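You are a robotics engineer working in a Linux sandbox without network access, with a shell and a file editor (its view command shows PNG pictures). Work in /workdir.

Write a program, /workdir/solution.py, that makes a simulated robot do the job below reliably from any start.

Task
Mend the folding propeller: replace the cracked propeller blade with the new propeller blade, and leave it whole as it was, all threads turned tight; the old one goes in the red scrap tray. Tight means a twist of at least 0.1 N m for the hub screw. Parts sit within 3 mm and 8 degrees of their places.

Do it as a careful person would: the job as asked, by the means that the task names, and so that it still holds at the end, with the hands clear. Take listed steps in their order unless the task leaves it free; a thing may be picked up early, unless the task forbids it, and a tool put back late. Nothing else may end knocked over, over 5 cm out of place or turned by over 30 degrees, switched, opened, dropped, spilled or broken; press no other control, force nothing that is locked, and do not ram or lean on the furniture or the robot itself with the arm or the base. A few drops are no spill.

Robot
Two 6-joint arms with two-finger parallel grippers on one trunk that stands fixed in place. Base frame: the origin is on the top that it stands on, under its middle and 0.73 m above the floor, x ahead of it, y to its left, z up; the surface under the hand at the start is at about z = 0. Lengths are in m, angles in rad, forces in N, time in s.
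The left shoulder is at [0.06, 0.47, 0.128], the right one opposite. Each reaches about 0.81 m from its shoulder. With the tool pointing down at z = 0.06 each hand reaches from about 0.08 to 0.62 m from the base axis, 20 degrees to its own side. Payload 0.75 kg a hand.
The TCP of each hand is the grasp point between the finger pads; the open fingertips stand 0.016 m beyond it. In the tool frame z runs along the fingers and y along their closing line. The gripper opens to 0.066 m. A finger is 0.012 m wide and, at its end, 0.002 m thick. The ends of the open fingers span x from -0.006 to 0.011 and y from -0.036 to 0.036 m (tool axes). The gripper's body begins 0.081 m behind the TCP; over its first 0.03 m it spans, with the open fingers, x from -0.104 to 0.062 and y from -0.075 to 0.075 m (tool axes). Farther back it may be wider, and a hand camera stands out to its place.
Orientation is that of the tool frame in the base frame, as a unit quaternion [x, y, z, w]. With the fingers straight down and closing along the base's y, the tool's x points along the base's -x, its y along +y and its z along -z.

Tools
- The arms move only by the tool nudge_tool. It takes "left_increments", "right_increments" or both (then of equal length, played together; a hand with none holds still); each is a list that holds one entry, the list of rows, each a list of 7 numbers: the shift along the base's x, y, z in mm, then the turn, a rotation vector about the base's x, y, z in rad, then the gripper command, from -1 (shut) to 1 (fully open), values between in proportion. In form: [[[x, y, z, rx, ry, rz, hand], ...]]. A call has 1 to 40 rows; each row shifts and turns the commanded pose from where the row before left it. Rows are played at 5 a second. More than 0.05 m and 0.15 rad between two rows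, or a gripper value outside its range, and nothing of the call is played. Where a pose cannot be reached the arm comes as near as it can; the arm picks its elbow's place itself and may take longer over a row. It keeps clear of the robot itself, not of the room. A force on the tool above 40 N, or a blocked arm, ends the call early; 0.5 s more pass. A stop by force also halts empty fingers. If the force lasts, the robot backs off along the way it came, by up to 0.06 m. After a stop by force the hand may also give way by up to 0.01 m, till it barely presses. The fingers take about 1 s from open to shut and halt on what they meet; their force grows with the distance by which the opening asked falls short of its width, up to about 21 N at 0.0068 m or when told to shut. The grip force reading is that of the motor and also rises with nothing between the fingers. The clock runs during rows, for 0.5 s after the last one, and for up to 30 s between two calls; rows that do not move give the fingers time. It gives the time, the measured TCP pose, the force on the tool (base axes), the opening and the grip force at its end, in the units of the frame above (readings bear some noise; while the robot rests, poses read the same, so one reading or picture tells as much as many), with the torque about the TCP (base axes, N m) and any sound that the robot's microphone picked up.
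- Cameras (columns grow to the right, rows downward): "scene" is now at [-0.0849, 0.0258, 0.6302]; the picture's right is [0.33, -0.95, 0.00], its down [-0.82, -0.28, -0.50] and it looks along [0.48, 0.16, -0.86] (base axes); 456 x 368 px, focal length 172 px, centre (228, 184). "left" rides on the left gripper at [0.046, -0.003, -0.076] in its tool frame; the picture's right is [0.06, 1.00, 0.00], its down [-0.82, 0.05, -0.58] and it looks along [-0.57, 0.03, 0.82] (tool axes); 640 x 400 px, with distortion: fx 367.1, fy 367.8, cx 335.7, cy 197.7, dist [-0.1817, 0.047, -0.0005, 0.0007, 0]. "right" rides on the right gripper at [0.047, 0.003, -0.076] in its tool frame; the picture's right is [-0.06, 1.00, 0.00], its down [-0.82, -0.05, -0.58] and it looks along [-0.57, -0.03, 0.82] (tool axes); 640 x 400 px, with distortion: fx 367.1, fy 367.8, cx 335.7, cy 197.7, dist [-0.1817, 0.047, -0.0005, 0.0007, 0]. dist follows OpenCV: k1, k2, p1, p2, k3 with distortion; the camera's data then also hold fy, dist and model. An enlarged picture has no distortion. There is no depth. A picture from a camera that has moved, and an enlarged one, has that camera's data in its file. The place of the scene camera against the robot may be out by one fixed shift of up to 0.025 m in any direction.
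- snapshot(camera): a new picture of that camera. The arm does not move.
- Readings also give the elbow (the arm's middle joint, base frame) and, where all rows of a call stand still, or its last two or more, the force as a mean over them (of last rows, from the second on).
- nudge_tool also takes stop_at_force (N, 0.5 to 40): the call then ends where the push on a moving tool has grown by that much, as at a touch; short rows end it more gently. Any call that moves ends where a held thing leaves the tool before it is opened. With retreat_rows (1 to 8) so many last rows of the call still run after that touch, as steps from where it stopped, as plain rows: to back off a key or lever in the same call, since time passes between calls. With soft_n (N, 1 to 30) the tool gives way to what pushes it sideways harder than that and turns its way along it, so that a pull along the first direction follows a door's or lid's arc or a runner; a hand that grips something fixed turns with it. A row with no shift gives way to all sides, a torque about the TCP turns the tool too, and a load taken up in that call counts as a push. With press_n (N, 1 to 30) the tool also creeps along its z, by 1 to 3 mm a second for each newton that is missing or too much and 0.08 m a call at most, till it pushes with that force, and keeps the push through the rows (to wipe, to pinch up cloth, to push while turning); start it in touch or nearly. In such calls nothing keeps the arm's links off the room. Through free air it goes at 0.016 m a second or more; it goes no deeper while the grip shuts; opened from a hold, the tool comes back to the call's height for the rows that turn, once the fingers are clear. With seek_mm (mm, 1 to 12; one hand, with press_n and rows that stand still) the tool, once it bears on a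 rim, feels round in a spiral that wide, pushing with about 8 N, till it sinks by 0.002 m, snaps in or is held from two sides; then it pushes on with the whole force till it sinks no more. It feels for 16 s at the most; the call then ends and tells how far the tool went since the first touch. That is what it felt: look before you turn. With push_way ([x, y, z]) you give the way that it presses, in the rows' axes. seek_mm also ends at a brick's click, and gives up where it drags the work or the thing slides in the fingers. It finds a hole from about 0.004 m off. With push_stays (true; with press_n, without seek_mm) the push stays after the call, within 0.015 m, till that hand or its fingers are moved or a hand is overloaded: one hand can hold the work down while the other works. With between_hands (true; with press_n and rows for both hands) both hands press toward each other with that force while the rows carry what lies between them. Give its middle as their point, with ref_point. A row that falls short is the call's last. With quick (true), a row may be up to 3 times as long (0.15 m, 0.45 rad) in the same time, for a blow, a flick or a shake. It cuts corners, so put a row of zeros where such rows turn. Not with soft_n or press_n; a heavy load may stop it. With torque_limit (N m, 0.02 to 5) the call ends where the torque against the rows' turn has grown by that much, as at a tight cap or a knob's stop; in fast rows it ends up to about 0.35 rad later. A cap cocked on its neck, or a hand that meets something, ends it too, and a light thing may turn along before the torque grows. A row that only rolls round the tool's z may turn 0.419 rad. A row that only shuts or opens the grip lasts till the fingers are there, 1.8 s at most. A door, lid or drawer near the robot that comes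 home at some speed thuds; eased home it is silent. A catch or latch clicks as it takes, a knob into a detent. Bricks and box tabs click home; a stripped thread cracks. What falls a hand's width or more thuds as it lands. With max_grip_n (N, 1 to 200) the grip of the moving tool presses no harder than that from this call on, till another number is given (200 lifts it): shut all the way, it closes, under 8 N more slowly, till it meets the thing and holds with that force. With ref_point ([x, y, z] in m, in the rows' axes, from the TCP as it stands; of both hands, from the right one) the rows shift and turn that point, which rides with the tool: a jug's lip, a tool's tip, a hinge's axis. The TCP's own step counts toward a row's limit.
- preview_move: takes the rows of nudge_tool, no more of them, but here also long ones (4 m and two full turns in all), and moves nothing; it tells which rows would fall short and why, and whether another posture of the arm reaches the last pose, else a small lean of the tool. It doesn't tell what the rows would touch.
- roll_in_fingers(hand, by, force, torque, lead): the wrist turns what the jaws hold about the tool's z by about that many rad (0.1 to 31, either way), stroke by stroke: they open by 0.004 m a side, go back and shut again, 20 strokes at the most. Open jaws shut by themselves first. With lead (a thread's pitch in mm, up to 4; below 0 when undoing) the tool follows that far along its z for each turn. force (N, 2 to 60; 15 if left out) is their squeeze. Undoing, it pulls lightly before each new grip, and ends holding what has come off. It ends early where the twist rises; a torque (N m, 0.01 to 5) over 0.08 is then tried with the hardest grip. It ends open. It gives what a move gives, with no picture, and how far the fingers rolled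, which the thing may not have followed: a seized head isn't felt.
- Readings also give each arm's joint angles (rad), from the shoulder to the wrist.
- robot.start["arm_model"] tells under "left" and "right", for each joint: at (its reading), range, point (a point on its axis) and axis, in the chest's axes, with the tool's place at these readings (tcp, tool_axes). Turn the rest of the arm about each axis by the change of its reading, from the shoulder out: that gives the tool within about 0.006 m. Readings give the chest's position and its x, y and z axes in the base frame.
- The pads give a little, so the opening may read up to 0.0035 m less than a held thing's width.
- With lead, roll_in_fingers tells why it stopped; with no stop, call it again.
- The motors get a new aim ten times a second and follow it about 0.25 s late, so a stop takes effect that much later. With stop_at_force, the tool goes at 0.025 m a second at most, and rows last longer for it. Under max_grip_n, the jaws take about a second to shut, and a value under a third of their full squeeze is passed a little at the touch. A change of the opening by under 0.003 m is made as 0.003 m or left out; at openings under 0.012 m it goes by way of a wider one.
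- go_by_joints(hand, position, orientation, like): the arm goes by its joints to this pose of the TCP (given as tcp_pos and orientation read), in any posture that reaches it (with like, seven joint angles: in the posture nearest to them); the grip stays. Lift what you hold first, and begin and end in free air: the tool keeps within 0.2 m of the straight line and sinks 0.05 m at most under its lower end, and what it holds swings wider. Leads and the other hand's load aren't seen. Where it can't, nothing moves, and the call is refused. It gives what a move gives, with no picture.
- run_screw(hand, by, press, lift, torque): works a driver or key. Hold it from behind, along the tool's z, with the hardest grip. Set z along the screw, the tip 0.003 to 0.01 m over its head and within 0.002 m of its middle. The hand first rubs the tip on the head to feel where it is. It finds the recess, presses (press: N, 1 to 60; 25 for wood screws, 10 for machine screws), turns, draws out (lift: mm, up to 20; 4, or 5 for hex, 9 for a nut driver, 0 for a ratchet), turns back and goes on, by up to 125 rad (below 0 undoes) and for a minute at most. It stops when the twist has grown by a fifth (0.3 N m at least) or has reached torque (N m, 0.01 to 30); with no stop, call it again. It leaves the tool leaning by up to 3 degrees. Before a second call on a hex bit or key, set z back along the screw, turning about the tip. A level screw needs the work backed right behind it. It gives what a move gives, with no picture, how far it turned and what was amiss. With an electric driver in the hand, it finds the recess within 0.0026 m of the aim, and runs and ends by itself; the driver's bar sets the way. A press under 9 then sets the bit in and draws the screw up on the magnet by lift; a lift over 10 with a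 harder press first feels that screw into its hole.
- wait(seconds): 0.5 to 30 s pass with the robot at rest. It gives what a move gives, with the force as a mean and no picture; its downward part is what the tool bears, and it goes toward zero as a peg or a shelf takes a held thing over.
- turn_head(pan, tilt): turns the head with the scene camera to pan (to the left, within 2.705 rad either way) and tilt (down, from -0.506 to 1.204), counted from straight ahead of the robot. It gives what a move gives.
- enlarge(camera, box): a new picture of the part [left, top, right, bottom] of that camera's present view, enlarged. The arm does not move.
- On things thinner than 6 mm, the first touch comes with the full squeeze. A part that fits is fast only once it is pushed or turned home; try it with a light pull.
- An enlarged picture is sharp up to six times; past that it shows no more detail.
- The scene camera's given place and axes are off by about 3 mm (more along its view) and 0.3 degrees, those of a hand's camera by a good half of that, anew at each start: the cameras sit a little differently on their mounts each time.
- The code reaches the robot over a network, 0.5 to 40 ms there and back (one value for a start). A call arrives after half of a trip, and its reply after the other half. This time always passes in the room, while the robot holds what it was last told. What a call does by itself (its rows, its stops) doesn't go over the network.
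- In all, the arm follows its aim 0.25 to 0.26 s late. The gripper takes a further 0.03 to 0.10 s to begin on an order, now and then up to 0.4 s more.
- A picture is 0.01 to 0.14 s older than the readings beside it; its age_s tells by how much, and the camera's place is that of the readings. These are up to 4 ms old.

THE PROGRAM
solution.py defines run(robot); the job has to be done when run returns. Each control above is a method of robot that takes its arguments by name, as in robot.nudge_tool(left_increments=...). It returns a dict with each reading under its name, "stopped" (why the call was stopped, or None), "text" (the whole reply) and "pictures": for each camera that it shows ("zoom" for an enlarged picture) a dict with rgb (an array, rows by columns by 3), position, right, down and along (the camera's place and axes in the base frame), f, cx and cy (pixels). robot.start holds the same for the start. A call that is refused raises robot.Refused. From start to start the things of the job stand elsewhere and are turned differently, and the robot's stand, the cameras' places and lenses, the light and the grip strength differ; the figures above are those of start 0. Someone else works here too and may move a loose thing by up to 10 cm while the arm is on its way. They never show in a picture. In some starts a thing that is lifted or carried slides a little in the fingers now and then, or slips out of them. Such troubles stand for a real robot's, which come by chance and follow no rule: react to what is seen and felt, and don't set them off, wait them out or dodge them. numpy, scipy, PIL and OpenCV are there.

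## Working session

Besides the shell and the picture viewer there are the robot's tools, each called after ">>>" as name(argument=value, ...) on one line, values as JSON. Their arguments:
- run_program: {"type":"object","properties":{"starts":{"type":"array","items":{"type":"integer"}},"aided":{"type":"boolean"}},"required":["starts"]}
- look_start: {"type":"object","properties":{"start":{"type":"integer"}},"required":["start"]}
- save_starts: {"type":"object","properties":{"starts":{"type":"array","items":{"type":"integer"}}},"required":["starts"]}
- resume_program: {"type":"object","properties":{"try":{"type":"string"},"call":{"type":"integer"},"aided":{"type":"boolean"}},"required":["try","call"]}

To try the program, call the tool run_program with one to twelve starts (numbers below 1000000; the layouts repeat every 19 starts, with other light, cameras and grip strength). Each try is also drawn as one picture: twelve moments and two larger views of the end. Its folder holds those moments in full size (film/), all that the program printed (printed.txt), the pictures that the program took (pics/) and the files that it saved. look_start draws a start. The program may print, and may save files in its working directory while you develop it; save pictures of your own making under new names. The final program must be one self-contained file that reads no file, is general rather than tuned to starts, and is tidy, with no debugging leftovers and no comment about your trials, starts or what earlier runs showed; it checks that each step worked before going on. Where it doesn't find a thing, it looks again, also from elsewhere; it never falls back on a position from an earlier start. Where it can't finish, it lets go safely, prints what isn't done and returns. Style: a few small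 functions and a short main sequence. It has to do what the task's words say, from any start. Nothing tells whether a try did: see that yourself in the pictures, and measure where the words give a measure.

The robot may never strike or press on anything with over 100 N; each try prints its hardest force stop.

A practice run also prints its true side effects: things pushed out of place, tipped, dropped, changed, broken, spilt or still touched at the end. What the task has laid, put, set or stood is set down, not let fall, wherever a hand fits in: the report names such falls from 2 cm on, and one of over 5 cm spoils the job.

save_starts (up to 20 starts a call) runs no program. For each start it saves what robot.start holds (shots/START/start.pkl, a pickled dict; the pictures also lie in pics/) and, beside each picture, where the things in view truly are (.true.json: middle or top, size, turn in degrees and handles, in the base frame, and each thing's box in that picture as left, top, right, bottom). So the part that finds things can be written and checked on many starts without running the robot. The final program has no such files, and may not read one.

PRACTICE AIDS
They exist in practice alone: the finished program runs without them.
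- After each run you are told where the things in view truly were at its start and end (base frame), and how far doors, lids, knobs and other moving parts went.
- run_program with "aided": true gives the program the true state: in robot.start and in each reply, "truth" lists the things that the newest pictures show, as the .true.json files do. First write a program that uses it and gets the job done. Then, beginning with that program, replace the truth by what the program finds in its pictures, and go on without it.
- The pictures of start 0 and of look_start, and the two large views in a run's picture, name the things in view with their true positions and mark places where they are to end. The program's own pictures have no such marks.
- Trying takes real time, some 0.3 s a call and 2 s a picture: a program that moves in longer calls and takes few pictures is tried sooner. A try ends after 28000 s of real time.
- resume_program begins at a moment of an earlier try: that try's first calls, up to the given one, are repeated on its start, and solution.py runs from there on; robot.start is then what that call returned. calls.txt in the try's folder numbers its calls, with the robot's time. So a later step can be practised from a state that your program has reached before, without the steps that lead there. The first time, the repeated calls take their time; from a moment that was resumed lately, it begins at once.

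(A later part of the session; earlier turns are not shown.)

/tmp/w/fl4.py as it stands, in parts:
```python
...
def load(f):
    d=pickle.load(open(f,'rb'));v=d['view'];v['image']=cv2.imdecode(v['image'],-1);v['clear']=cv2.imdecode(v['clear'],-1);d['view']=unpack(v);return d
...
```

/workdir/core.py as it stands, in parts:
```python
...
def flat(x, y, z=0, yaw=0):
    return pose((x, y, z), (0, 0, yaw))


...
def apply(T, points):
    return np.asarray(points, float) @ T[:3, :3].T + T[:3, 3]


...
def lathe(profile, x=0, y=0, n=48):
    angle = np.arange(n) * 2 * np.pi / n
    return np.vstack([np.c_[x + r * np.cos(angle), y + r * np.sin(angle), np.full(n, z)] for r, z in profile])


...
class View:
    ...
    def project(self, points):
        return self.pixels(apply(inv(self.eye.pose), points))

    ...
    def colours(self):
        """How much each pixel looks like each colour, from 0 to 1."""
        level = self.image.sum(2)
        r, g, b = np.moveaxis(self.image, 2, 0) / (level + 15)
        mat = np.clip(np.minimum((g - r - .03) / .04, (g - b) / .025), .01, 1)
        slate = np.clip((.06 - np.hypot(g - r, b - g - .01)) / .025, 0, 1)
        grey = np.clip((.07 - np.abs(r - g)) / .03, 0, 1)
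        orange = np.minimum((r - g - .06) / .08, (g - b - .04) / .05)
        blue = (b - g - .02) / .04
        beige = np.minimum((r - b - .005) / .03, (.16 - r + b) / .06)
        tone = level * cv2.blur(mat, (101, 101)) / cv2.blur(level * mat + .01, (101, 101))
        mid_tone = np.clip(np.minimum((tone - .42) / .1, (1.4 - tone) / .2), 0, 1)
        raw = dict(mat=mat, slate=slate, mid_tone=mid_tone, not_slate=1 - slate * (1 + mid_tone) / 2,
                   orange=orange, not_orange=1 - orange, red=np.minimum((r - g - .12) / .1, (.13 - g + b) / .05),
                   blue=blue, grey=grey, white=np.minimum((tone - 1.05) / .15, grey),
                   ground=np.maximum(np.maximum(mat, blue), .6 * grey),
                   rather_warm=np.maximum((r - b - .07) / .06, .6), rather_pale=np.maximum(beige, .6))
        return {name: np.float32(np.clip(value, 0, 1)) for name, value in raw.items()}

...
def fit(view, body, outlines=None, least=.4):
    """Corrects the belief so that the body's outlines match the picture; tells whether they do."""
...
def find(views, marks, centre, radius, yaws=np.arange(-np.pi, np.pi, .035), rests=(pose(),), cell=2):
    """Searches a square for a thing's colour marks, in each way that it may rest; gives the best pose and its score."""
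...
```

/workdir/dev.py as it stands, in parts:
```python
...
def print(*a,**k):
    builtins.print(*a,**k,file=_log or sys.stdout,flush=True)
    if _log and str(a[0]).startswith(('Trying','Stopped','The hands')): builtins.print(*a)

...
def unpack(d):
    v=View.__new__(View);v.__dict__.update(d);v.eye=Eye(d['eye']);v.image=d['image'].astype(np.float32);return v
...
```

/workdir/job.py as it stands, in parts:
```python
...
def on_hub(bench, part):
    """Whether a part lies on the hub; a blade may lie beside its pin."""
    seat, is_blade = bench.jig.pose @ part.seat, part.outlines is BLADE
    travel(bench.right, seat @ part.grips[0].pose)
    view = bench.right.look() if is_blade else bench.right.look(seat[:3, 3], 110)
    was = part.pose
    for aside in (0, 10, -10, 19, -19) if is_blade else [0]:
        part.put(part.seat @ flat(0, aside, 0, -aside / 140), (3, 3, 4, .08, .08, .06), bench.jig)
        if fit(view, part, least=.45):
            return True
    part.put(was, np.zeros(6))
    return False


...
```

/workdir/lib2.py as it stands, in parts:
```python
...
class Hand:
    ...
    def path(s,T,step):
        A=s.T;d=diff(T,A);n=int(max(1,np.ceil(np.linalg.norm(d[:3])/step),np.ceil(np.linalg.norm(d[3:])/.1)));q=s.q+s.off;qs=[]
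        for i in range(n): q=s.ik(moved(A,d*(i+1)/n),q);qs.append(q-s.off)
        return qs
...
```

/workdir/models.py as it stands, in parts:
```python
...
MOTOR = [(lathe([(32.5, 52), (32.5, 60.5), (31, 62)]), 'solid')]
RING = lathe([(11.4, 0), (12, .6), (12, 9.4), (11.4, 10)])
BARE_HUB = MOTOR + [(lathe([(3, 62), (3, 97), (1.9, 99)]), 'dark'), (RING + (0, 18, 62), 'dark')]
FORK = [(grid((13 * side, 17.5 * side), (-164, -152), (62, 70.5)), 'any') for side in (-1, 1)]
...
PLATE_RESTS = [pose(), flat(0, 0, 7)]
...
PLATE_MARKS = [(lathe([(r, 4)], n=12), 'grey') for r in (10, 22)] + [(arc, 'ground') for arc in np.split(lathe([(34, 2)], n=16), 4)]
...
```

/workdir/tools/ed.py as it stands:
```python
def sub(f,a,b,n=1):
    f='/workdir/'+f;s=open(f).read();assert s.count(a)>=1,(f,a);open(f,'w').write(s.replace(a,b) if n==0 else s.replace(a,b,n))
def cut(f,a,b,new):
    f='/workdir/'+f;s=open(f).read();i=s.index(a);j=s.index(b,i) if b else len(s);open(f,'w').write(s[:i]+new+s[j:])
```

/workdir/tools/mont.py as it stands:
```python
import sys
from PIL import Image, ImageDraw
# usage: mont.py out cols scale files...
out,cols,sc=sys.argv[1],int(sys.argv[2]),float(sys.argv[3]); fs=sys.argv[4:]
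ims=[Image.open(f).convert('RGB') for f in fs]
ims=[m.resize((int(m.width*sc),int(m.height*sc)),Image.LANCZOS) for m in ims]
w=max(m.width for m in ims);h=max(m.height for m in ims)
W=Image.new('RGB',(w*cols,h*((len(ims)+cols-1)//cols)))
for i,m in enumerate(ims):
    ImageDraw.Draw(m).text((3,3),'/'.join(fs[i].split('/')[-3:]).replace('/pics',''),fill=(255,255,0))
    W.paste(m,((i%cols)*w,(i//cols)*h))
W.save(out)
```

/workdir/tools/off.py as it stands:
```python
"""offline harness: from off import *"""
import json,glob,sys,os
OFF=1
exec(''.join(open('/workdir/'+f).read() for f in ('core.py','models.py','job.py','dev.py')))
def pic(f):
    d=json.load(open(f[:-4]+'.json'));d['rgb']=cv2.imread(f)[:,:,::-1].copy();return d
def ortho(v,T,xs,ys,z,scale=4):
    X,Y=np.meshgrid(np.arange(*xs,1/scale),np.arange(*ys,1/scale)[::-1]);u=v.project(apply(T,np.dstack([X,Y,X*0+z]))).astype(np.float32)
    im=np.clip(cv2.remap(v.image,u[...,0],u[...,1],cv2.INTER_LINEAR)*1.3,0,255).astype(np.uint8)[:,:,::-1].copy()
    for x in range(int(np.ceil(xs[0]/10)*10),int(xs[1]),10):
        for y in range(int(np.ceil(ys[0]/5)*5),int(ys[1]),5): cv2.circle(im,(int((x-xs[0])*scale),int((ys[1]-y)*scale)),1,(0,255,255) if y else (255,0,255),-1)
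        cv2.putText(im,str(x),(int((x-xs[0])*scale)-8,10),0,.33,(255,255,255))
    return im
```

```bash
cd /tmp/w; cat > pv.py <<'E'
import sys;sys.path.insert(0,'/workdir/tools')
from off import *
import pickle
d=pickle.load(open('/workdir/runs/104_start41/m138.pkl','rb'));views=[unpack(v) for v in d['views']]
ims=[]
for v in views[:6]:
    im=np.clip(v.image,0,255).astype(np.uint8).copy();im[v.clear==0]=im[v.clear==0]//2+np.uint8([60,0,60])
    for P,c in((flat(265,50,7),(255,255,0)),(flat(339,-183,7),(0,255,255))):
        for u in v.project(apply(P,np.vstack([p for p,_ in PLATE_MARKS]))): cv2.circle(im,tuple(int(a) for a in u),1,c,-1)
    ims.append(cv2.resize(im,(520,325)))
cv2.imwrite('/tmp/w/a.png',np.vstack([np.hstack(ims[:3]),np.hstack(ims[3:6])])[:,:,::-1])
E
python pv.py; cd /workdir; grep -A40 'DROP from z7 ' runs/104_start44/log.txt | grep -E '^(  fit|at|orient|missed)' | tr -s ' ' | cut -c1-150 | head -12
```

```text
 fit59 hub plate True 179 271 rel [ 0.4 -1.7 -8.9 0.6 0.3 0.4] at [299.4 -54.1 78. -0.1 0.6 89.7]
 fit60 hub plate True 80 158 rel [-0.2 -2.8 -2.2 0.1 -0.4 -0.2] at [299.4 -55.4 78.3 -0.3 0. 89.6]
 fit61 hub plate True 149 298 rel [ 0. 0.5 -0.2 0. -0. 0. ] at [299.4 -55.3 78.4 -0.4 0.1 89.6]
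orient 1 0.72
 fit62 hub plate True 79 150 rel [ 0.5 2. -0.2 -0.2 0.5 -0.8] at [299.2 -54.8 78.5 -0.4 0.1 91.5]
 fit63 hub plate True 80 151 rel [-0.4 0.9 -0.3 -0.1 -0.1 0. ] at [299.2 -54.8 78.6 -0.4 0.1 91.4]
 fit64 hub plate True 123 291 rel [-0.8 -2.6 -0.5 0.4 0. 0. ] at [299.4 -55.3 78.6 -0.4 0.1 91.5]
at r t918 [ 0.4 -1. -0.6 0. 0.1 -0.1] F [-1.1 -3.5 -3. ] gap 27.0 
missed r t919 [ 1.8 -2.1 -0.6 -0.1 -0. -0.2] F [ 2.8 3.5 -1.4] gap 0.0 
 fit65 hub plate True 152 277 rel [ 1. 0.5 -10.8 0.5 0.4 0.1] at [298.8 -53.6 80.6 -0. 0.5 90. ]
 fit66 hub plate True 81 155 rel [-0.9 -4.1 -0.9 0.9 -0.1 0.2] at [299.2 -54.5 80.4 -0.2 0.8 89.8]
 fit67 hub plate True 168 294 rel [-0. -0.2 -0. 0.1 -0. -0.1] at [299.2 -54.5 80.4 -0.3 0.9 89.9]
```

View /tmp/w/a.png

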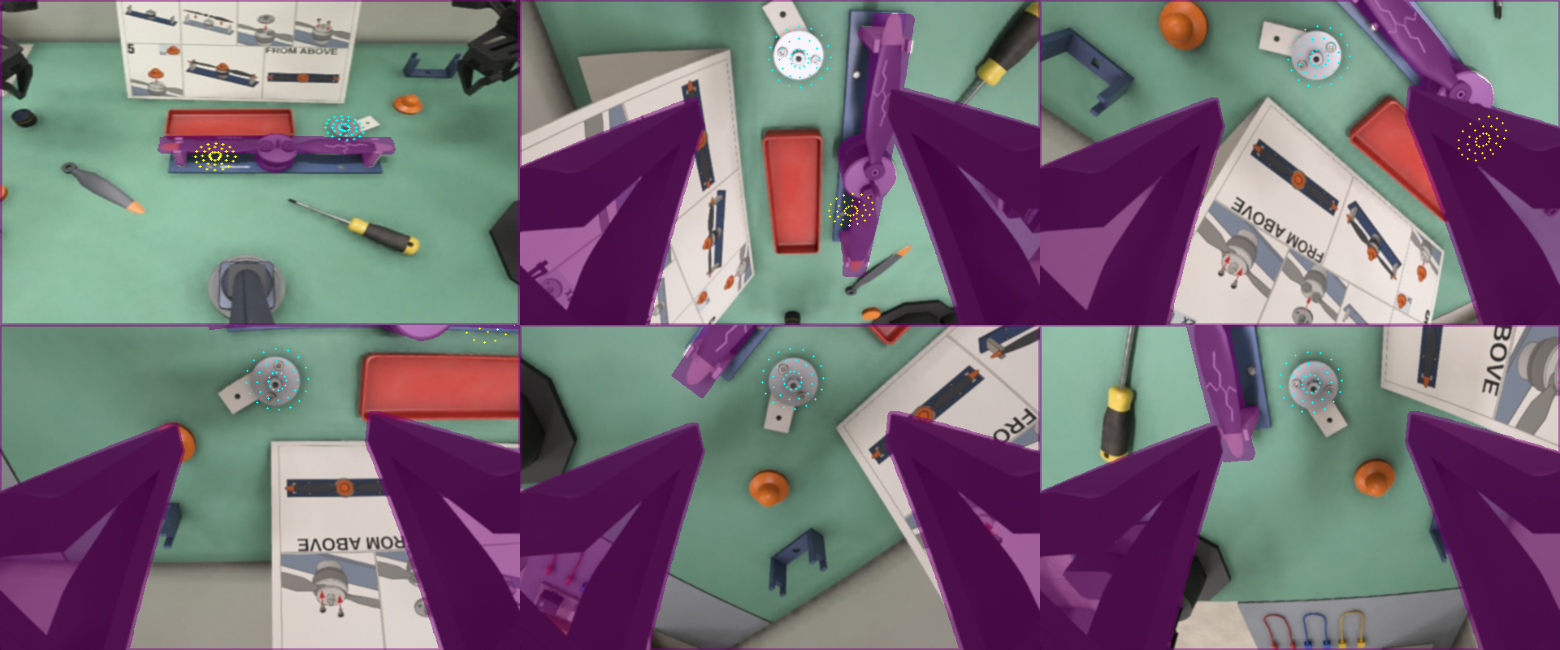

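```bash
cd /workdir; for s in 40 41 42 43 44 45 46 47 48 49 50 51; do grep -A4 '^DROP' runs/104_start$s/log.txt | grep -E '^(DROP|  fit)' | awk -v s=$s '/^DROP/{d=$3" "$9; f=1; next} f{print s,d,$1,$4,$5,$6,$0; f=0}' | sed 's/  fit.* at / at /' | tr -s ' '| cut -c1-110; done; python tools/mont.py /tmp/w/a.png 2 .8 runs/104_start44/v059_hub_plate.png $(ls runs/104_start44/v0[3-4]*plate.png | head -0) runs/104_start44/v061_hub_plate.png
```

```text
40 z72 64), fit39 False 53 261 at [353.7 -46.3 72.4 0. -0. 90.2]
41 z72 0)] fit39 True 183 255 at [258.8 -51.1 71.9 1.1 -0.7 89.6]
41 z7 0)] fit59 False 40 259 at [259.6 -51.5 72.5 -0.1 -0.1 89.6]
42 z72 0)] fit39 True 158 254 at [ 355.7 -157.1 71.6 1.2 -0.6 89.3]
42 z7 0)] fit59 False 44 254 at [ 355.5 -156.7 72.3 -0. -0.1 88.9]
42 z7 0)] fit83 False 48 257 at [ 356.3 -155.5 71.9 -0.2 -0. 89.4]
43 z72 0)] fit39 True 170 258 at [306.1 -54.8 72.5 1.8 -1. 89.9]
43 z7 11)] fit59 False 50 257 at [305.1 -55.3 72.6 -0.1 -0. 89.6]
44 z72 0)] fit39 True 186 259 at [299. -48.9 72. 1.5 -0.8 89.9]
44 z7 14)] fit59 True 179 271 at [299.4 -54.1 78. -0.1 0.6 89.7]
45 z72 46)] fit39 False 26 259 at [353.1 -47.6 72.3 0. -0.1 90.4]
46 z72 0)] fit39 True 159 257 at [354.4 -48. 71.7 1.2 -0.5 90.2]
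46 z7 0)] fit59 False 44 253 at [355.6 -48.7 72.3 -0.1 -0.1 89.9]
47 z72 56)] fit39 False 17 255 at [251.1 -47.7 71.7 0.1 0.1 90.2]
48 z72 0)] fit39 True 193 260 at [ 305.2 -102. 72. 1.3 -0.5 89.9]
48 z7 0)] fit59 False 62 259 at [ 305.4 -101.5 72.4 -0.1 -0. 89.9]
48 z7 15)] fit83 False 58 259 at [ 305.5 -102. 72.3 0. 0. 89.3]
49 z72 0)] fit45 True 180 259 at [359.8 -52.8 72. 1.4 -0.7 89.9]
50 z72 65)] fit39 False 41 255 at [299. -48.8 72.4 -0.1 -0. 90.1]
51 z72 55)] fit39 False 31 257 at [ 362.7 -103.8 71.7 -0.1 -0. 89.6]
```

View /tmp/w/a.png

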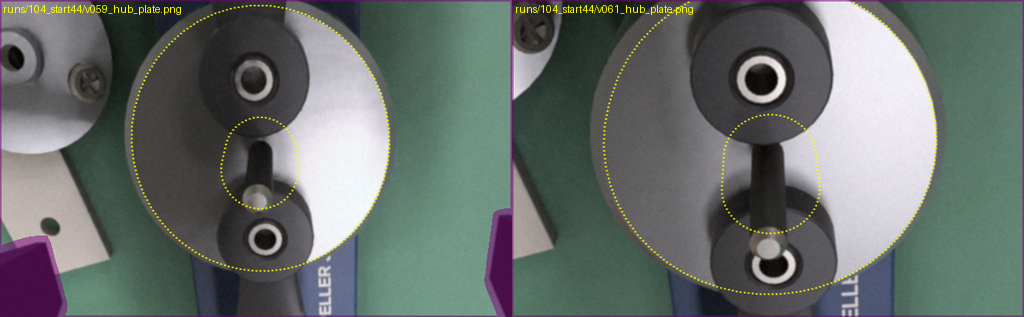

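```bash
cd /workdir; python - <<'E'
import sys;sys.path.insert(0,'/workdir/tools')
from ed import *
sub('job.py',"""    was = part.pose
    for aside in""","""    if part is bench.plate and fit(view, bench.jig, [OTHER_RING], .5):
        return False
    was = part.pose
    for aside in""")
sub('models.py',"""BARE_HUB = MOTOR + [(lathe([(3, 62), (3, 97), (1.9, 99)]), 'dark'), (RING + (0, 18, 62), 'dark')]""",
"""OTHER_RING = RING + (0, 18, 62), 'dark'
BARE_HUB = MOTOR + [(lathe([(3, 62), (3, 97), (1.9, 99)]), 'dark'), OTHER_RING]""")
sub('core.py',"grey = np.clip((.07 - np.abs(r - g)) / .03, 0, 1)","grey = np.clip(np.minimum(.07 - np.abs(r - g), .09 - b + g) / .03, 0, 1)")
E
cd /tmp/w; cat > pv.py <<'E'
import sys;sys.path.insert(0,'/workdir/tools')
from off import *
import pickle
for f in sorted(glob.glob('/workdir/runs/10[04]_start*/m*.pkl')):
    d=pickle.load(open(f,'rb'))
    if 'plate' not in d['name']: continue
    views=[unpack(v) for v in d['views']]
    p,s=find(views,PLATE_MARKS,d['pose'][:3,3],240,[0],PLATE_RESTS,3);p1,s1=find(views[:1],PLATE_MARKS,d['pose'][:3,3],370,[0])
    print(f[-20:],p[:3,3].round(),round(s,2),'|',p1[:2,3].round(),round(s1,2),d['truth'][:1])
E
python pv.py
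```

```text
104_start40/m101.pkl [ 453. -164.    0.] 0.46 | [ 465. -145.] 0.46 [(338, -51, 109, -91, 64)]
104_start41/m138.pkl [ 343. -187.    7.] 0.73 | [ 345. -184.] 0.5 [(339, -183, 15, -16, 0)]
104_start42/m120.pkl [ 432. -336.    7.] 0.7 | [ 471. -310.] 0.47 [(436, -329, 15, -81, 0)]
104_start42/m121.pkl [ 435. -333.    7.] 0.69 | [ 313. -439.] 0.46 [(438, -326, 15, -81, 0)]
104_start43/m128.pkl [ 374. -249.    7.] 0.66 | [ 410. -200.] 0.47 [(375, -241, 13, -84, 11)]
104_start45/m098.pkl [ 468. -213.    0.] 0.48 | [ 465. -209.] 0.46 [(361, -50, 100, -93, 46)]
104_start46/m121.pkl [ 439. -128.    7.] 0.69 | [ 467. -103.] 0.43 [(440, -132, 15, -74, 0)]
104_start47/m113.pkl [ 381. -188.    0.] 0.47 | [ 374. -214.] 0.46 [(255, -59, 99, -97, 56)]
104_start48/m128.pkl [ 381. -185.    7.] 0.72 | [ 408. -152.] 0.39 [(378, -184, 15, -53, 0)]
104_start48/m129.pkl [ 378. -182.    7.] 0.68 | [ 410. -149.] 0.39 [(375, -184, 15, -60, 15)]
104_start50/m105.pkl [ 421. -179.    0.] 0.49 | [ 432. -161.] 0.5 [(291, -48, 120, -90, 65)]
104_start51/m094.pkl [ 490. -179.    0.] 0.49 | [ 282. -368.] 0.48 [(355, -110, 99, -89, 55)]
```

```bash
cd /workdir; : > e.py; ./mk; for f in core models job; do cp $f.py ${f}_v8.py; done
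```

```text
(no output)
```

>>> run_program(starts=[112,113,114,115,116,117,118,119,120,121,122,123])

```text
start 112: the program ran to its end; ended at 1336 s after 1047 calls; force stops 0; side effects: none; picture: runs/105_start112/film.png
truly, at the start (base frame, m): propeller blade middle [0.305, -0.004, 0.067], turned 90.0 degrees; propeller blade middle [0.061, 0.107, 0.005], turned 178.0 degrees; hub plate middle [0.305, -0.1, 0.08], turned -90.0 degrees; spinner cap middle [0.305, -0.1, 0.094], turned -90.0 degrees; cracked propeller blade middle [0.305, -0.196, 0.067], turned -90.0 degrees; scrap top [0.42, 0.12, 0.004], turned -90.0 degrees; red scrap tray middle [0.42, 0.12, 0.011], turned -90.0 degrees; screw block middle [0.408, -0.122, 0.004], turned -104.0 degrees; cross screwdriver middle [0.142, -0.205, 0.015], turned 65.0 degrees; propeller leaflet middle [0.58, -0.067, 0.133], turned -90.0 degrees; camera lens middle [0.41, 0.355, 0.015], turned -90.0 degrees; gimbal yoke middle [0.57, -0.43, 0.033], turned -92.0 degrees; lens cap middle [0.225, 0.355, 0.006], turned -90.0 degrees; large silver thumb nut middle [0.225, 0.43, 0.007], turned -90.0 degrees
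truly, at the end (base frame, m): propeller blade middle [0.305, -0.004, 0.067], turned 90.0 degrees; propeller blade middle [0.305, -0.196, 0.067], turned -90.0 degrees; hub plate middle [0.305, -0.1, 0.08], turned -87.0 degrees; spinner cap middle [0.305, -0.1, 0.094], turned -90.0 degrees; cracked propeller blade middle [0.421, 0.122, 0.009], turned -90.0 degrees; scrap top [0.42, 0.12, 0.004], turned -90.0 degrees; lens cap middle [0.225, 0.355, 0.006], turned -90.0 degrees; camera lens middle [0.41, 0.355, 0.015], turned -90.0 degrees; large silver thumb nut middle [0.225, 0.43, 0.007], turned -90.0 degrees; survey camera middle [0.41, 0.465, 0.022], turned -90.0 degrees; pan motor middle [0.225, 0.505, 0.01], turned -90.0 degrees; cross screwdriver middle [0.142, -0.205, 0.015], turned 65.0 degrees; red scrap tray middle [0.42, 0.12, 0.011], turned -90.0 degrees; screw block middle [0.408, -0.122, 0.004], turned -104.0 degrees; gimbal yoke middle [0.57, -0.43, 0.033], turned -92.0 degrees; gimbal mounting plate middle [0.31, 0.63, 0.024], turned -90.0 degrees
Trying again: the cracked blade is not where it was

start 113: the program ran to its end; ended at 1326 s after 1030 calls; force stops 0; side effects: none; picture: runs/105_start113/film.png
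truly, at the start (base frame, m): propeller blade middle [0.305, -0.004, 0.067], turned 90.0 degrees; propeller blade middle [0.186, 0.161, 0.005], turned 144.0 degrees; hub plate middle [0.305, -0.1, 0.08], turned -90.0 degrees; spinner cap middle [0.305, -0.1, 0.094], turned -90.0 degrees; cracked propeller blade middle [0.305, -0.196, 0.067], turned -90.0 degrees; scrap top [0.42, 0.12, 0.004], turned -90.0 degrees; screw block middle [0.406, -0.13, 0.004], turned -117.0 degrees; red scrap tray middle [0.42, 0.12, 0.011], turned -90.0 degrees; cross screwdriver middle [0.11, -0.225, 0.015], turned 91.0 degrees; propeller leaflet middle [0.594, -0.055, 0.133], turned -90.0 degrees; gimbal yoke middle [0.57, -0.43, 0.033], turned -92.0 degrees; lens cap middle [0.225, 0.355, 0.006], turned -90.0 degrees; camera lens middle [0.41, 0.355, 0.015], turned -90.0 degrees
truly, at the end (base frame, m): propeller blade middle [0.305, -0.004, 0.067], turned 90.0 degrees; propeller blade middle [0.304, -0.196, 0.067], turned -91.0 degrees; hub plate middle [0.305, -0.1, 0.08], turned -87.0 degrees; spinner cap middle [0.305, -0.1, 0.094], turned -90.0 degrees; cracked propeller blade middle [0.42, 0.122, 0.009], turned -90.0 degrees; scrap top [0.42, 0.12, 0.004], turned -90.0 degrees; lens cap middle [0.225, 0.355, 0.006], turned -90.0 degrees; camera lens middle [0.41, 0.355, 0.015], turned -90.0 degrees; large silver thumb nut middle [0.225, 0.43, 0.007], turned -90.0 degrees; survey camera middle [0.41, 0.465, 0.022], turned -90.0 degrees; pan motor middle [0.225, 0.505, 0.01], turned -90.0 degrees; cross screwdriver middle [0.11, -0.225, 0.015], turned 91.0 degrees; screw block middle [0.406, -0.13, 0.004], turned -117.0 degrees; red scrap tray middle [0.42, 0.12, 0.011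], turned -90.0 degrees; gimbal yoke middle [0.57, -0.43, 0.033], turned -92.0 degrees; gimbal mounting plate middle [0.31, 0.63, 0.024], turned -90.0 degrees

start 114: the program ran to its end; ended at 1430 s after 1146 calls; force stops 0; side effects: none; picture: runs/105_start114/film.png
truly, at the start (base frame, m): propeller blade middle [0.305, 0.096, 0.067], turned 90.0 degrees; propeller blade middle [0.125, 0.093, 0.005], turned -66.0 degrees; hub plate middle [0.305, 0.0, 0.08], turned -90.0 degrees; spinner cap middle [0.305, 0.0, 0.094], turned -90.0 degrees; cracked propeller blade middle [0.305, -0.096, 0.067], turned -90.0 degrees; scrap top [0.42, 0.22, 0.004], turned -90.0 degrees; red scrap tray middle [0.42, 0.22, 0.011], turned -90.0 degrees; cross screwdriver middle [0.115, -0.178, 0.015], turned 106.0 degrees; screw block middle [0.43, 0.017, 0.004], turned -120.0 degrees; propeller leaflet middle [0.589, 0.02, 0.133], turned -89.0 degrees; lens cap middle [0.225, 0.455, 0.006], turned -90.0 degrees; camera lens middle [0.41, 0.455, 0.015], turned -90.0 degrees
truly, at the end (base frame, m): propeller blade middle [0.305, 0.096, 0.067], turned 90.0 degrees; propeller blade middle [0.304, -0.096, 0.067], turned -91.0 degrees; hub plate middle [0.305, 0.0, 0.08], turned -87.0 degrees; spinner cap middle [0.305, 0.0, 0.094], turned -90.0 degrees; cracked propeller blade middle [0.42, 0.222, 0.009], turned -90.0 degrees; scrap top [0.42, 0.22, 0.004], turned -90.0 degrees; lens cap middle [0.225, 0.455, 0.006], turned -90.0 degrees; camera lens middle [0.41, 0.455, 0.015], turned -90.0 degrees; red scrap tray middle [0.42, 0.22, 0.011], turned -90.0 degrees; large silver thumb nut middle [0.225, 0.53, 0.007], turned -90.0 degrees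; cross screwdriver middle [0.115, -0.178, 0.015], turned 106.0 degrees; survey camera middle [0.41, 0.565, 0.022], turned -90.0 degrees; gimbal yoke middle [0.57, -0.33, 0.033], turned -92.0 degrees; pan motor middle [0.225, 0.605, 0.01], turned -90.0 degrees; screw block middle [0.43, 0.017, 0.004], turned -120.0 degrees; propeller leaflet middle [0.589, 0.02, 0.133], turned -89.0 degrees

start 115: the program ran to its end; ended at 1375 s after 1073 calls; force stops 0; side effects: none; picture: runs/105_start115/film.png
truly, at the start (base frame, m): propeller blade middle [0.355, 0.046, 0.067], turned 90.0 degrees; propeller blade middle [0.194, 0.057, 0.005], turned -133.0 degrees; hub plate middle [0.355, -0.05, 0.08], turned -90.0 degrees; spinner cap middle [0.355, -0.05, 0.094], turned -90.0 degrees; cracked propeller blade middle [0.355, -0.146, 0.067], turned -90.0 degrees; scrap top [0.47, 0.17, 0.004], turned -90.0 degrees; screw block middle [0.423, -0.137, 0.004], turned -96.0 degrees; red scrap tray middle [0.47, 0.17, 0.011], turned -90.0 degrees; cross screwdriver middle [0.173, -0.236, 0.015], turned 78.0 degrees; propeller leaflet middle [0.639, -0.084, 0.133], turned -91.0 degrees; lens cap middle [0.275, 0.405, 0.006], turned -90.0 degrees; camera lens middle [0.46, 0.405, 0.015], turned -90.0 degrees; gimbal yoke middle [0.62, -0.38, 0.033], turned -92.0 degrees
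truly, at the end (base frame, m): propeller blade middle [0.355, 0.046, 0.067], turned 90.0 degrees; propeller blade middle [0.354, -0.146, 0.067], turned -90.0 degrees; hub plate middle [0.355, -0.05, 0.08], turned -87.0 degrees; spinner cap middle [0.355, -0.05, 0.094], turned -90.0 degrees; cracked propeller blade middle [0.469, 0.173, 0.009], turned -90.0 degrees; scrap top [0.47, 0.17, 0.004], turned -90.0 degrees; lens cap middle [0.275, 0.405, 0.006], turned -90.0 degrees; large silver thumb nut middle [0.275, 0.48, 0.007], turned -90.0 degrees; cross screwdriver middle [0.173, -0.236, 0.015], turned 78.0 degrees; camera lens middle [0.46, 0.405, 0.015], turned -90.0 degrees; pan motor middle [0.275, 0.555, 0.01], turned -90.0 degrees; screw block middle [0.423, -0.136, 0.004], turned -96.0 degrees; survey camera middle [0.46, 0.515, 0.022], turned -90.0 degrees; red scrap tray middle [0.47, 0.17, 0.011], turned -90.0 degrees; gimbal yoke middle [0.62, -0.38, 0.033], turned -92.0 degrees; gimbal mounting plate middle [0.36, 0.68, 0.024], turned -90.0 degrees

start 116: the program ran to its end; ended at 1433 s after 1088 calls; force stops 0; side effects: none; picture: runs/105_start116/film.png
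truly, at the start (base frame, m): propeller blade middle [0.355, 0.046, 0.067], turned 90.0 degrees; propeller blade middle [0.185, 0.082, 0.005], turned 171.0 degrees; hub plate middle [0.355, -0.05, 0.08], turned -90.0 degrees; spinner cap middle [0.355, -0.05, 0.094], turned -90.0 degrees; cracked propeller blade middle [0.355, -0.146, 0.067], turned -90.0 degrees; scrap top [0.47, 0.17, 0.004], turned -90.0 degrees; red scrap tray middle [0.47, 0.17, 0.011], turned -90.0 degrees; screw block middle [0.455, -0.158, 0.004], turned -113.0 degrees; cross screwdriver middle [0.377, -0.308, 0.015], turned 45.0 degrees; lens cap middle [0.275, 0.405, 0.006], turned -90.0 degrees; propeller leaflet middle [0.626, -0.075, 0.133], turned -90.0 degrees; camera lens middle [0.46, 0.405, 0.015], turned -90.0 degrees; large silver thumb nut middle [0.275, 0.48, 0.007], turned -90.0 degrees; gimbal yoke middle [0.62, -0.38, 0.033], turned -92.0 degrees; survey camera middle [0.46, 0.515, 0.022], turned -90.0 degrees
truly, at the end (base frame, m): propeller blade middle [0.355, 0.046, 0.067], turned 90.0 degrees; propeller blade middle [0.353, -0.146, 0.067], turned -91.0 degrees; hub plate middle [0.355, -0.05, 0.08], turned -87.0 degrees; spinner cap middle [0.355, -0.05, 0.094], turned -90.0 degrees; cracked propeller blade middle [0.472, 0.172, 0.009], turned -90.0 degrees; scrap top [0.47, 0.17, 0.004], turned -90.0 degrees; cross screwdriver middle [0.377, -0.308, 0.015], turned 45.0 degrees; lens cap middle [0.275, 0.405, 0.006], turned -90.0 degrees; large silver thumb nut middle [0.275, 0.48, 0.007], turned -90.0 degrees; camera lens middle [0.46, 0.405, 0.015], turned -90.0 degrees; red scrap tray middle [0.47, 0.17, 0.011], turned -90.0 degrees; pan motor middle [0.275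, 0.555, 0.01], turned -90.0 degrees; survey camera middle [0.46, 0.515, 0.022], turned -90.0 degrees; screw block middle [0.455, -0.158, 0.004], turned -113.0 degrees; gimbal yoke middle [0.62, -0.38, 0.033], turned -92.0 degrees; gimbal mounting plate middle [0.36, 0.68, 0.024], turned -90.0 degrees
Trying again: the new blade is not where it was
Trying again: the new blade is not where it was

start 117: the program ran to its end; ended at 1322 s after 1024 calls; force stops 0; side effects: none; picture: runs/105_start117/film.png
truly, at the start (base frame, m): propeller blade middle [0.255, 0.046, 0.067], turned 90.0 degrees; propeller blade middle [0.19, 0.233, 0.005], turned -125.0 degrees; spinner cap middle [0.255, -0.05, 0.094], turned -90.0 degrees; cracked propeller blade middle [0.255, -0.146, 0.067], turned -90.0 degrees; scrap top [0.347, 0.028, 0.004], turned -89.0 degrees; screw block middle [0.347, -0.211, 0.004], turned -62.0 degrees; red scrap tray middle [0.347, 0.028, 0.011], turned -89.0 degrees; propeller leaflet middle [0.519, 0.015, 0.133], turned -92.0 degrees; gimbal yoke middle [0.52, -0.38, 0.033], turned -92.0 degrees; cross screwdriver middle [0.115, -0.156, 0.015], turned 61.0 degrees; camera lens middle [0.36, 0.405, 0.015], turned -90.0 degrees; lens cap middle [0.175, 0.405, 0.006], turned -90.0 degrees
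truly, at the end (base frame, m): propeller blade middle [0.255, 0.046, 0.067], turned 90.0 degrees; propeller blade middle [0.254, -0.146, 0.067], turned -91.0 degrees; hub plate middle [0.255, -0.05, 0.08], turned -87.0 degrees; spinner cap middle [0.255, -0.05, 0.094], turned -90.0 degrees; cracked propeller blade middle [0.348, 0.028, 0.009], turned 91.0 degrees; scrap top [0.347, 0.028, 0.004], turned -89.0 degrees; camera lens middle [0.36, 0.405, 0.015], turned -90.0 degrees; screw block middle [0.346, -0.211, 0.004], turned -62.0 degrees; lens cap middle [0.175, 0.405, 0.006], turned -90.0 degrees; survey camera middle [0.36, 0.515, 0.022], turned -90.0 degrees; large silver thumb nut middle [0.175, 0.48, 0.007], turned -90.0 degrees; gimbal yoke middle [0.52, -0.38, 0.033], turned -92.0 degrees; cross screwdriver middle [0.115, -0.156, 0.015], turned 61.0 degrees; pan motor middle [0.175, 0.555, 0.01], turned -90.0 degrees; red scrap tray middle [0.347, 0.028, 0.011], turned -89.0 degrees; propeller leaflet middle [0.519, 0.015, 0.133], turned -92.0 degrees

start 118: the program ran to its end; ended at 1284 s after 1017 calls; force stops 1, the hardest at 40 N; side effects: none; picture: runs/105_start118/film.png
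truly, at the start (base frame, m): propeller blade middle [0.355, -0.054, 0.067], turned 90.0 degrees; propeller blade middle [0.162, -0.085, 0.005], turned -46.0 degrees; hub plate middle [0.355, -0.15, 0.08], turned -90.0 degrees; spinner cap middle [0.355, -0.15, 0.094], turned -90.0 degrees; cracked propeller blade middle [0.355, -0.246, 0.067], turned -90.0 degrees; scrap top [0.47, 0.07, 0.004], turned -90.0 degrees; survey camera middle [0.46, 0.415, 0.022], turned -90.0 degrees; pan motor middle [0.275, 0.455, 0.01], turned -90.0 degrees; gimbal mounting plate middle [0.36, 0.58, 0.024], turned -90.0 degrees; cross screwdriver middle [0.269, -0.349, 0.015], turned 114.0 degrees; large silver thumb nut middle [0.275, 0.38, 0.007], turned -90.0 degrees; gimbal leaflet middle [0.631, 0.58, 0.133], turned -90.0 degrees; camera lens middle [0.46, 0.305, 0.015], turned -90.0 degrees; lens cap middle [0.275, 0.305, 0.006], turned -90.0 degrees; screw block middle [0.462, -0.307, 0.004], turned -124.0 degrees; propeller leaflet middle [0.635, -0.139, 0.133], turned -92.0 degrees
truly, at the end (base frame, m): propeller blade middle [0.355, -0.054, 0.067], turned 90.0 degrees; propeller blade middle [0.354, -0.246, 0.067], turned -91.0 degrees; hub plate middle [0.355, -0.149, 0.08], turned -87.0 degrees; spinner cap middle [0.355, -0.15, 0.094], turned -90.0 degrees; cracked propeller blade middle [0.467, 0.073, 0.009], turned -91.0 degrees; scrap top [0.47, 0.07, 0.004], turned -90.0 degrees; cross screwdriver middle [0.269, -0.349, 0.015], turned 114.0 degrees; lens cap middle [0.275, 0.305, 0.006], turned -90.0 degrees; large silver thumb nut middle [0.275, 0.38, 0.007], turned -90.0 degrees; pan motor middle [0.275, 0.455, 0.01], turned -90.0 degrees; camera lens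 middle [0.46, 0.305, 0.015], turned -90.0 degrees; screw block middle [0.462, -0.307, 0.004], turned -124.0 degrees; survey camera middle [0.46, 0.415, 0.022], turned -90.0 degrees; gimbal mounting plate middle [0.36, 0.58, 0.024], turned -90.0 degrees; red scrap tray middle [0.47, 0.07, 0.011], turned -90.0 degrees; propeller leaflet middle [0.635, -0.139, 0.133], turned -92.0 degrees

start 119: the program ran to its end; ended at 1406 s after 1087 calls; force stops 0; side effects: none; picture: runs/105_start119/film.png
truly, at the start (base frame, m): propeller blade middle [0.305, 0.046, 0.067], turned 90.0 degrees; propeller blade middle [0.061, 0.144, 0.005], turned 33.0 degrees; hub plate middle [0.305, -0.05, 0.08], turned -90.0 degrees; spinner cap middle [0.305, -0.05, 0.094], turned -90.0 degrees; cracked propeller blade middle [0.305, -0.146, 0.067], turned -90.0 degrees; scrap top [0.42, 0.17, 0.004], turned -90.0 degrees; screw block middle [0.403, -0.201, 0.004], turned -113.0 degrees; cross screwdriver middle [0.134, -0.133, 0.015], turned 118.0 degrees; red scrap tray middle [0.42, 0.17, 0.011], turned -90.0 degrees; propeller leaflet middle [0.594, -0.028, 0.133], turned -90.0 degrees; gimbal yoke middle [0.57, -0.38, 0.033], turned -92.0 degrees; lens cap middle [0.225, 0.405, 0.006], turned -90.0 degrees; camera lens middle [0.41, 0.405, 0.015], turned -90.0 degrees
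truly, at the end (base frame, m): propeller blade middle [0.305, 0.046, 0.067], turned 90.0 degrees; propeller blade middle [0.304, -0.146, 0.067], turned -91.0 degrees; hub plate middle [0.305, -0.05, 0.08], turned -88.0 degrees; spinner cap middle [0.305, -0.05, 0.094], turned -89.0 degrees; cracked propeller blade middle [0.418, 0.172, 0.009], turned -90.0 degrees; scrap top [0.42, 0.17, 0.004], turned -90.0 degrees; lens cap middle [0.225, 0.405, 0.006], turned -90.0 degrees; camera lens middle [0.41, 0.405, 0.015], turned -90.0 degrees; large silver thumb nut middle [0.225, 0.48, 0.007], turned -90.0 degrees; screw block middle [0.403, -0.201, 0.004], turned -113.0 degrees; survey camera middle [0.41, 0.515, 0.022], turned -90.0 degrees; red scrap tray middle [0.42, 0.17, 0.011], turned -90.0 degrees; cross screwdriver middle [0.134, -0.133, 0.015], turned 118.0 degrees; pan motor middle [0.225, 0.555, 0.01], turned -90.0 degrees; gimbal yoke middle [0.57, -0.38, 0.033], turned -92.0 degrees; gimbal mounting plate middle [0.31, 0.68, 0.024], turned -90.0 degrees

start 120: the program ran to its end; ended at 1397 s after 1050 calls; force stops 0; side effects: none; picture: runs/105_start120/film.png
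truly, at the start (base frame, m): propeller blade middle [0.305, 0.046, 0.067], turned 90.0 degrees; propeller blade middle [0.142, 0.074, 0.005], turned -128.0 degrees; hub plate middle [0.305, -0.05, 0.08], turned -90.0 degrees; spinner cap middle [0.305, -0.05, 0.094], turned -90.0 degrees; cracked propeller blade middle [0.305, -0.146, 0.067], turned -90.0 degrees; scrap top [0.42, 0.17, 0.004], turned -90.0 degrees; red scrap tray middle [0.42, 0.17, 0.011], turned -90.0 degrees; screw block middle [0.386, -0.032, 0.004], turned -77.0 degrees; propeller leaflet middle [0.581, 0.012, 0.133], turned -88.0 degrees; cross screwdriver middle [0.156, -0.258, 0.015], turned 79.0 degrees; camera lens middle [0.41, 0.405, 0.015], turned -90.0 degrees; lens cap middle [0.225, 0.405, 0.006], turned -90.0 degrees; gimbal yoke middle [0.57, -0.38, 0.033], turned -92.0 degrees; large silver thumb nut middle [0.225, 0.48, 0.007], turned -90.0 degrees
truly, at the end (base frame, m): propeller blade middle [0.306, 0.045, 0.067], turned 89.0 degrees; propeller blade middle [0.304, -0.146, 0.067], turned -91.0 degrees; hub plate middle [0.305, -0.05, 0.08], turned -87.0 degrees; spinner cap middle [0.305, -0.05, 0.094], turned -90.0 degrees; cracked propeller blade middle [0.42, 0.169, 0.009], turned -91.0 degrees; scrap top [0.42, 0.17, 0.004], turned -90.0 degrees; lens cap middle [0.225, 0.405, 0.006], turned -90.0 degrees; camera lens middle [0.41, 0.405, 0.015], turned -90.0 degrees; cross screwdriver middle [0.156, -0.258, 0.015], turned 79.0 degrees; large silver thumb nut middle [0.225, 0.48, 0.007], turned -90.0 degrees; red scrap tray middle [0.42, 0.17, 0.011], turned -90.0 degrees; survey camera middle [0.41, 0.515, 0.022], turned -90.0 degrees; pan motor middle [0.225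, 0.555, 0.01], turned -90.0 degrees; gimbal yoke middle [0.57, -0.38, 0.033], turned -92.0 degrees; screw block middle [0.386, -0.032, 0.004], turned -77.0 degrees; gimbal mounting plate middle [0.31, 0.68, 0.024], turned -90.0 degrees

start 121: the program ran to its end; ended at 1376 s after 1065 calls; force stops 0; side effects: none; picture: runs/105_start121/film.png
truly, at the start (base frame, m): propeller blade middle [0.355, 0.046, 0.067], turned 90.0 degrees; propeller blade middle [0.173, 0.041, 0.005], turned -155.0 degrees; hub plate middle [0.355, -0.05, 0.08], turned -90.0 degrees; spinner cap middle [0.355, -0.05, 0.094], turned -90.0 degrees; cracked propeller blade middle [0.355, -0.146, 0.067], turned -90.0 degrees; scrap top [0.47, 0.17, 0.004], turned -90.0 degrees; red scrap tray middle [0.47, 0.17, 0.011], turned -90.0 degrees; cross screwdriver middle [0.175, -0.215, 0.015], turned 52.0 degrees; screw block middle [0.459, -0.202, 0.004], turned -72.0 degrees; propeller leaflet middle [0.637, -0.043, 0.133], turned -91.0 degrees; lens cap middle [0.275, 0.405, 0.006], turned -90.0 degrees; camera lens middle [0.46, 0.405, 0.015], turned -90.0 degrees
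truly, at the end (base frame, m): propeller blade middle [0.355, 0.046, 0.067], turned 90.0 degrees; propeller blade middle [0.355, -0.146, 0.067], turned -90.0 degrees; hub plate middle [0.355, -0.05, 0.08], turned -88.0 degrees; spinner cap middle [0.355, -0.05, 0.094], turned -83.0 degrees; cracked propeller blade middle [0.474, 0.17, 0.006], turned -89.0 degrees; scrap top [0.47, 0.17, 0.004], turned -90.0 degrees; lens cap middle [0.275, 0.405, 0.006], turned -90.0 degrees; large silver thumb nut middle [0.275, 0.48, 0.007], turned -90.0 degrees; camera lens middle [0.46, 0.405, 0.015], turned -90.0 degrees; cross screwdriver middle [0.175, -0.215, 0.015], turned 52.0 degrees; screw block middle [0.459, -0.202, 0.004], turned -72.0 degrees; pan motor middle [0.275, 0.555, 0.01], turned -90.0 degrees; survey camera middle [0.46, 0.515, 0.022], turned -90.0 degrees; red scrap tray middle [0.47, 0.17, 0.011], turned -90.0 degrees; gimbal yoke middle [0.62, -0.38, 0.033], turned -92.0 degrees; gimbal mounting plate middle [0.36, 0.68, 0.024], turned -90.0 degrees
Trying again: the cracked blade has left the fingers
Trying again: the spinner cap is not where it was

start 122: the program ran to its end; ended at 1334 s after 1022 calls; force stops 0; side effects: none; picture: runs/105_start122/film.png
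truly, at the start (base frame, m): propeller blade middle [0.355, 0.046, 0.067], turned 90.0 degrees; propeller blade middle [0.191, 0.049, 0.005], turned -26.0 degrees; hub plate middle [0.355, -0.05, 0.08], turned -90.0 degrees; spinner cap middle [0.355, -0.05, 0.094], turned -90.0 degrees; cracked propeller blade middle [0.355, -0.146, 0.067], turned -90.0 degrees; scrap top [0.47, 0.17, 0.004], turned -90.0 degrees; cross screwdriver middle [0.165, -0.235, 0.015], turned 67.0 degrees; red scrap tray middle [0.47, 0.17, 0.011], turned -90.0 degrees; screw block middle [0.462, -0.112, 0.004], turned -117.0 degrees; lens cap middle [0.275, 0.405, 0.006], turned -90.0 degrees; camera lens middle [0.46, 0.405, 0.015], turned -90.0 degrees; propeller leaflet middle [0.63, -0.029, 0.133], turned -93.0 degrees; large silver thumb nut middle [0.275, 0.48, 0.007], turned -90.0 degrees; gimbal yoke middle [0.62, -0.38, 0.033], turned -92.0 degrees
truly, at the end (base frame, m): propeller blade middle [0.357, 0.046, 0.067], turned 89.0 degrees; propeller blade middle [0.354, -0.146, 0.067], turned -90.0 degrees; hub plate middle [0.355, -0.05, 0.08], turned -87.0 degrees; spinner cap middle [0.355, -0.05, 0.094], turned -88.0 degrees; cracked propeller blade middle [0.469, 0.173, 0.009], turned -90.0 degrees; scrap top [0.47, 0.17, 0.004], turned -90.0 degrees; lens cap middle [0.275, 0.405, 0.006], turned -90.0 degrees; large silver thumb nut middle [0.275, 0.48, 0.007], turned -90.0 degrees; cross screwdriver middle [0.165, -0.235, 0.015], turned 67.0 degrees; camera lens middle [0.46, 0.405, 0.015], turned -90.0 degrees; pan motor middle [0.275, 0.555, 0.01], turned -90.0 degrees; survey camera middle [0.46, 0.515, 0.022], turned -90.0 degrees; red scrap tray middle [0.47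, 0.17, 0.011], turned -90.0 degrees; screw block middle [0.462, -0.112, 0.004], turned -117.0 degrees; gimbal yoke middle [0.62, -0.38, 0.033], turned -92.0 degrees; gimbal mounting plate middle [0.36, 0.68, 0.024], turned -90.0 degrees

start 123: the program ran to its end; ended at 1361 s after 1069 calls; force stops 0; side effects: none; picture: runs/105_start123/film.png
truly, at the start (base frame, m): propeller blade middle [0.255, 0.046, 0.067], turned 90.0 degrees; propeller blade middle [0.164, 0.031, 0.005], turned -69.0 degrees; hub plate middle [0.255, -0.05, 0.08], turned -90.0 degrees; spinner cap middle [0.255, -0.05, 0.094], turned -90.0 degrees; cracked propeller blade middle [0.255, -0.146, 0.067], turned -90.0 degrees; scrap top [0.37, 0.17, 0.004], turned -90.0 degrees; red scrap tray middle [0.37, 0.17, 0.011], turned -90.0 degrees; screw block middle [0.382, -0.201, 0.004], turned -83.0 degrees; propeller leaflet middle [0.531, -0.024, 0.133], turned -87.0 degrees; cross screwdriver middle [0.037, -0.174, 0.015], turned 102.0 degrees; camera lens middle [0.36, 0.405, 0.015], turned -90.0 degrees; gimbal yoke middle [0.52, -0.38, 0.033], turned -92.0 degrees; lens cap middle [0.175, 0.405, 0.006], turned -90.0 degrees
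truly, at the end (base frame, m): propeller blade middle [0.255, 0.046, 0.067], turned 90.0 degrees; propeller blade middle [0.254, -0.146, 0.067], turned -90.0 degrees; hub plate middle [0.255, -0.05, 0.08], turned -88.0 degrees; spinner cap middle [0.255, -0.05, 0.094], turned -90.0 degrees; cracked propeller blade middle [0.371, 0.171, 0.009], turned -90.0 degrees; scrap top [0.37, 0.17, 0.004], turned -90.0 degrees; camera lens middle [0.36, 0.405, 0.015], turned -90.0 degrees; lens cap middle [0.175, 0.405, 0.006], turned -90.0 degrees; screw block middle [0.382, -0.201, 0.004], turned -83.0 degrees; red scrap tray middle [0.37, 0.17, 0.011], turned -90.0 degrees; survey camera middle [0.36, 0.515, 0.022], turned -90.0 degrees; large silver thumb nut middle [0.175, 0.48, 0.007], turned -90.0 degrees; gimbal yoke middle [0.52, -0.38, 0.033], turned -92.0 degrees; pan motor middle [0.175, 0.555, 0.01], turned -90.0 degrees; cross screwdriver middle [0.037, -0.174, 0.015], turned 102.0 degrees; propeller leaflet middle [0.531, -0.024, 0.133], turned -87.0 degrees
```

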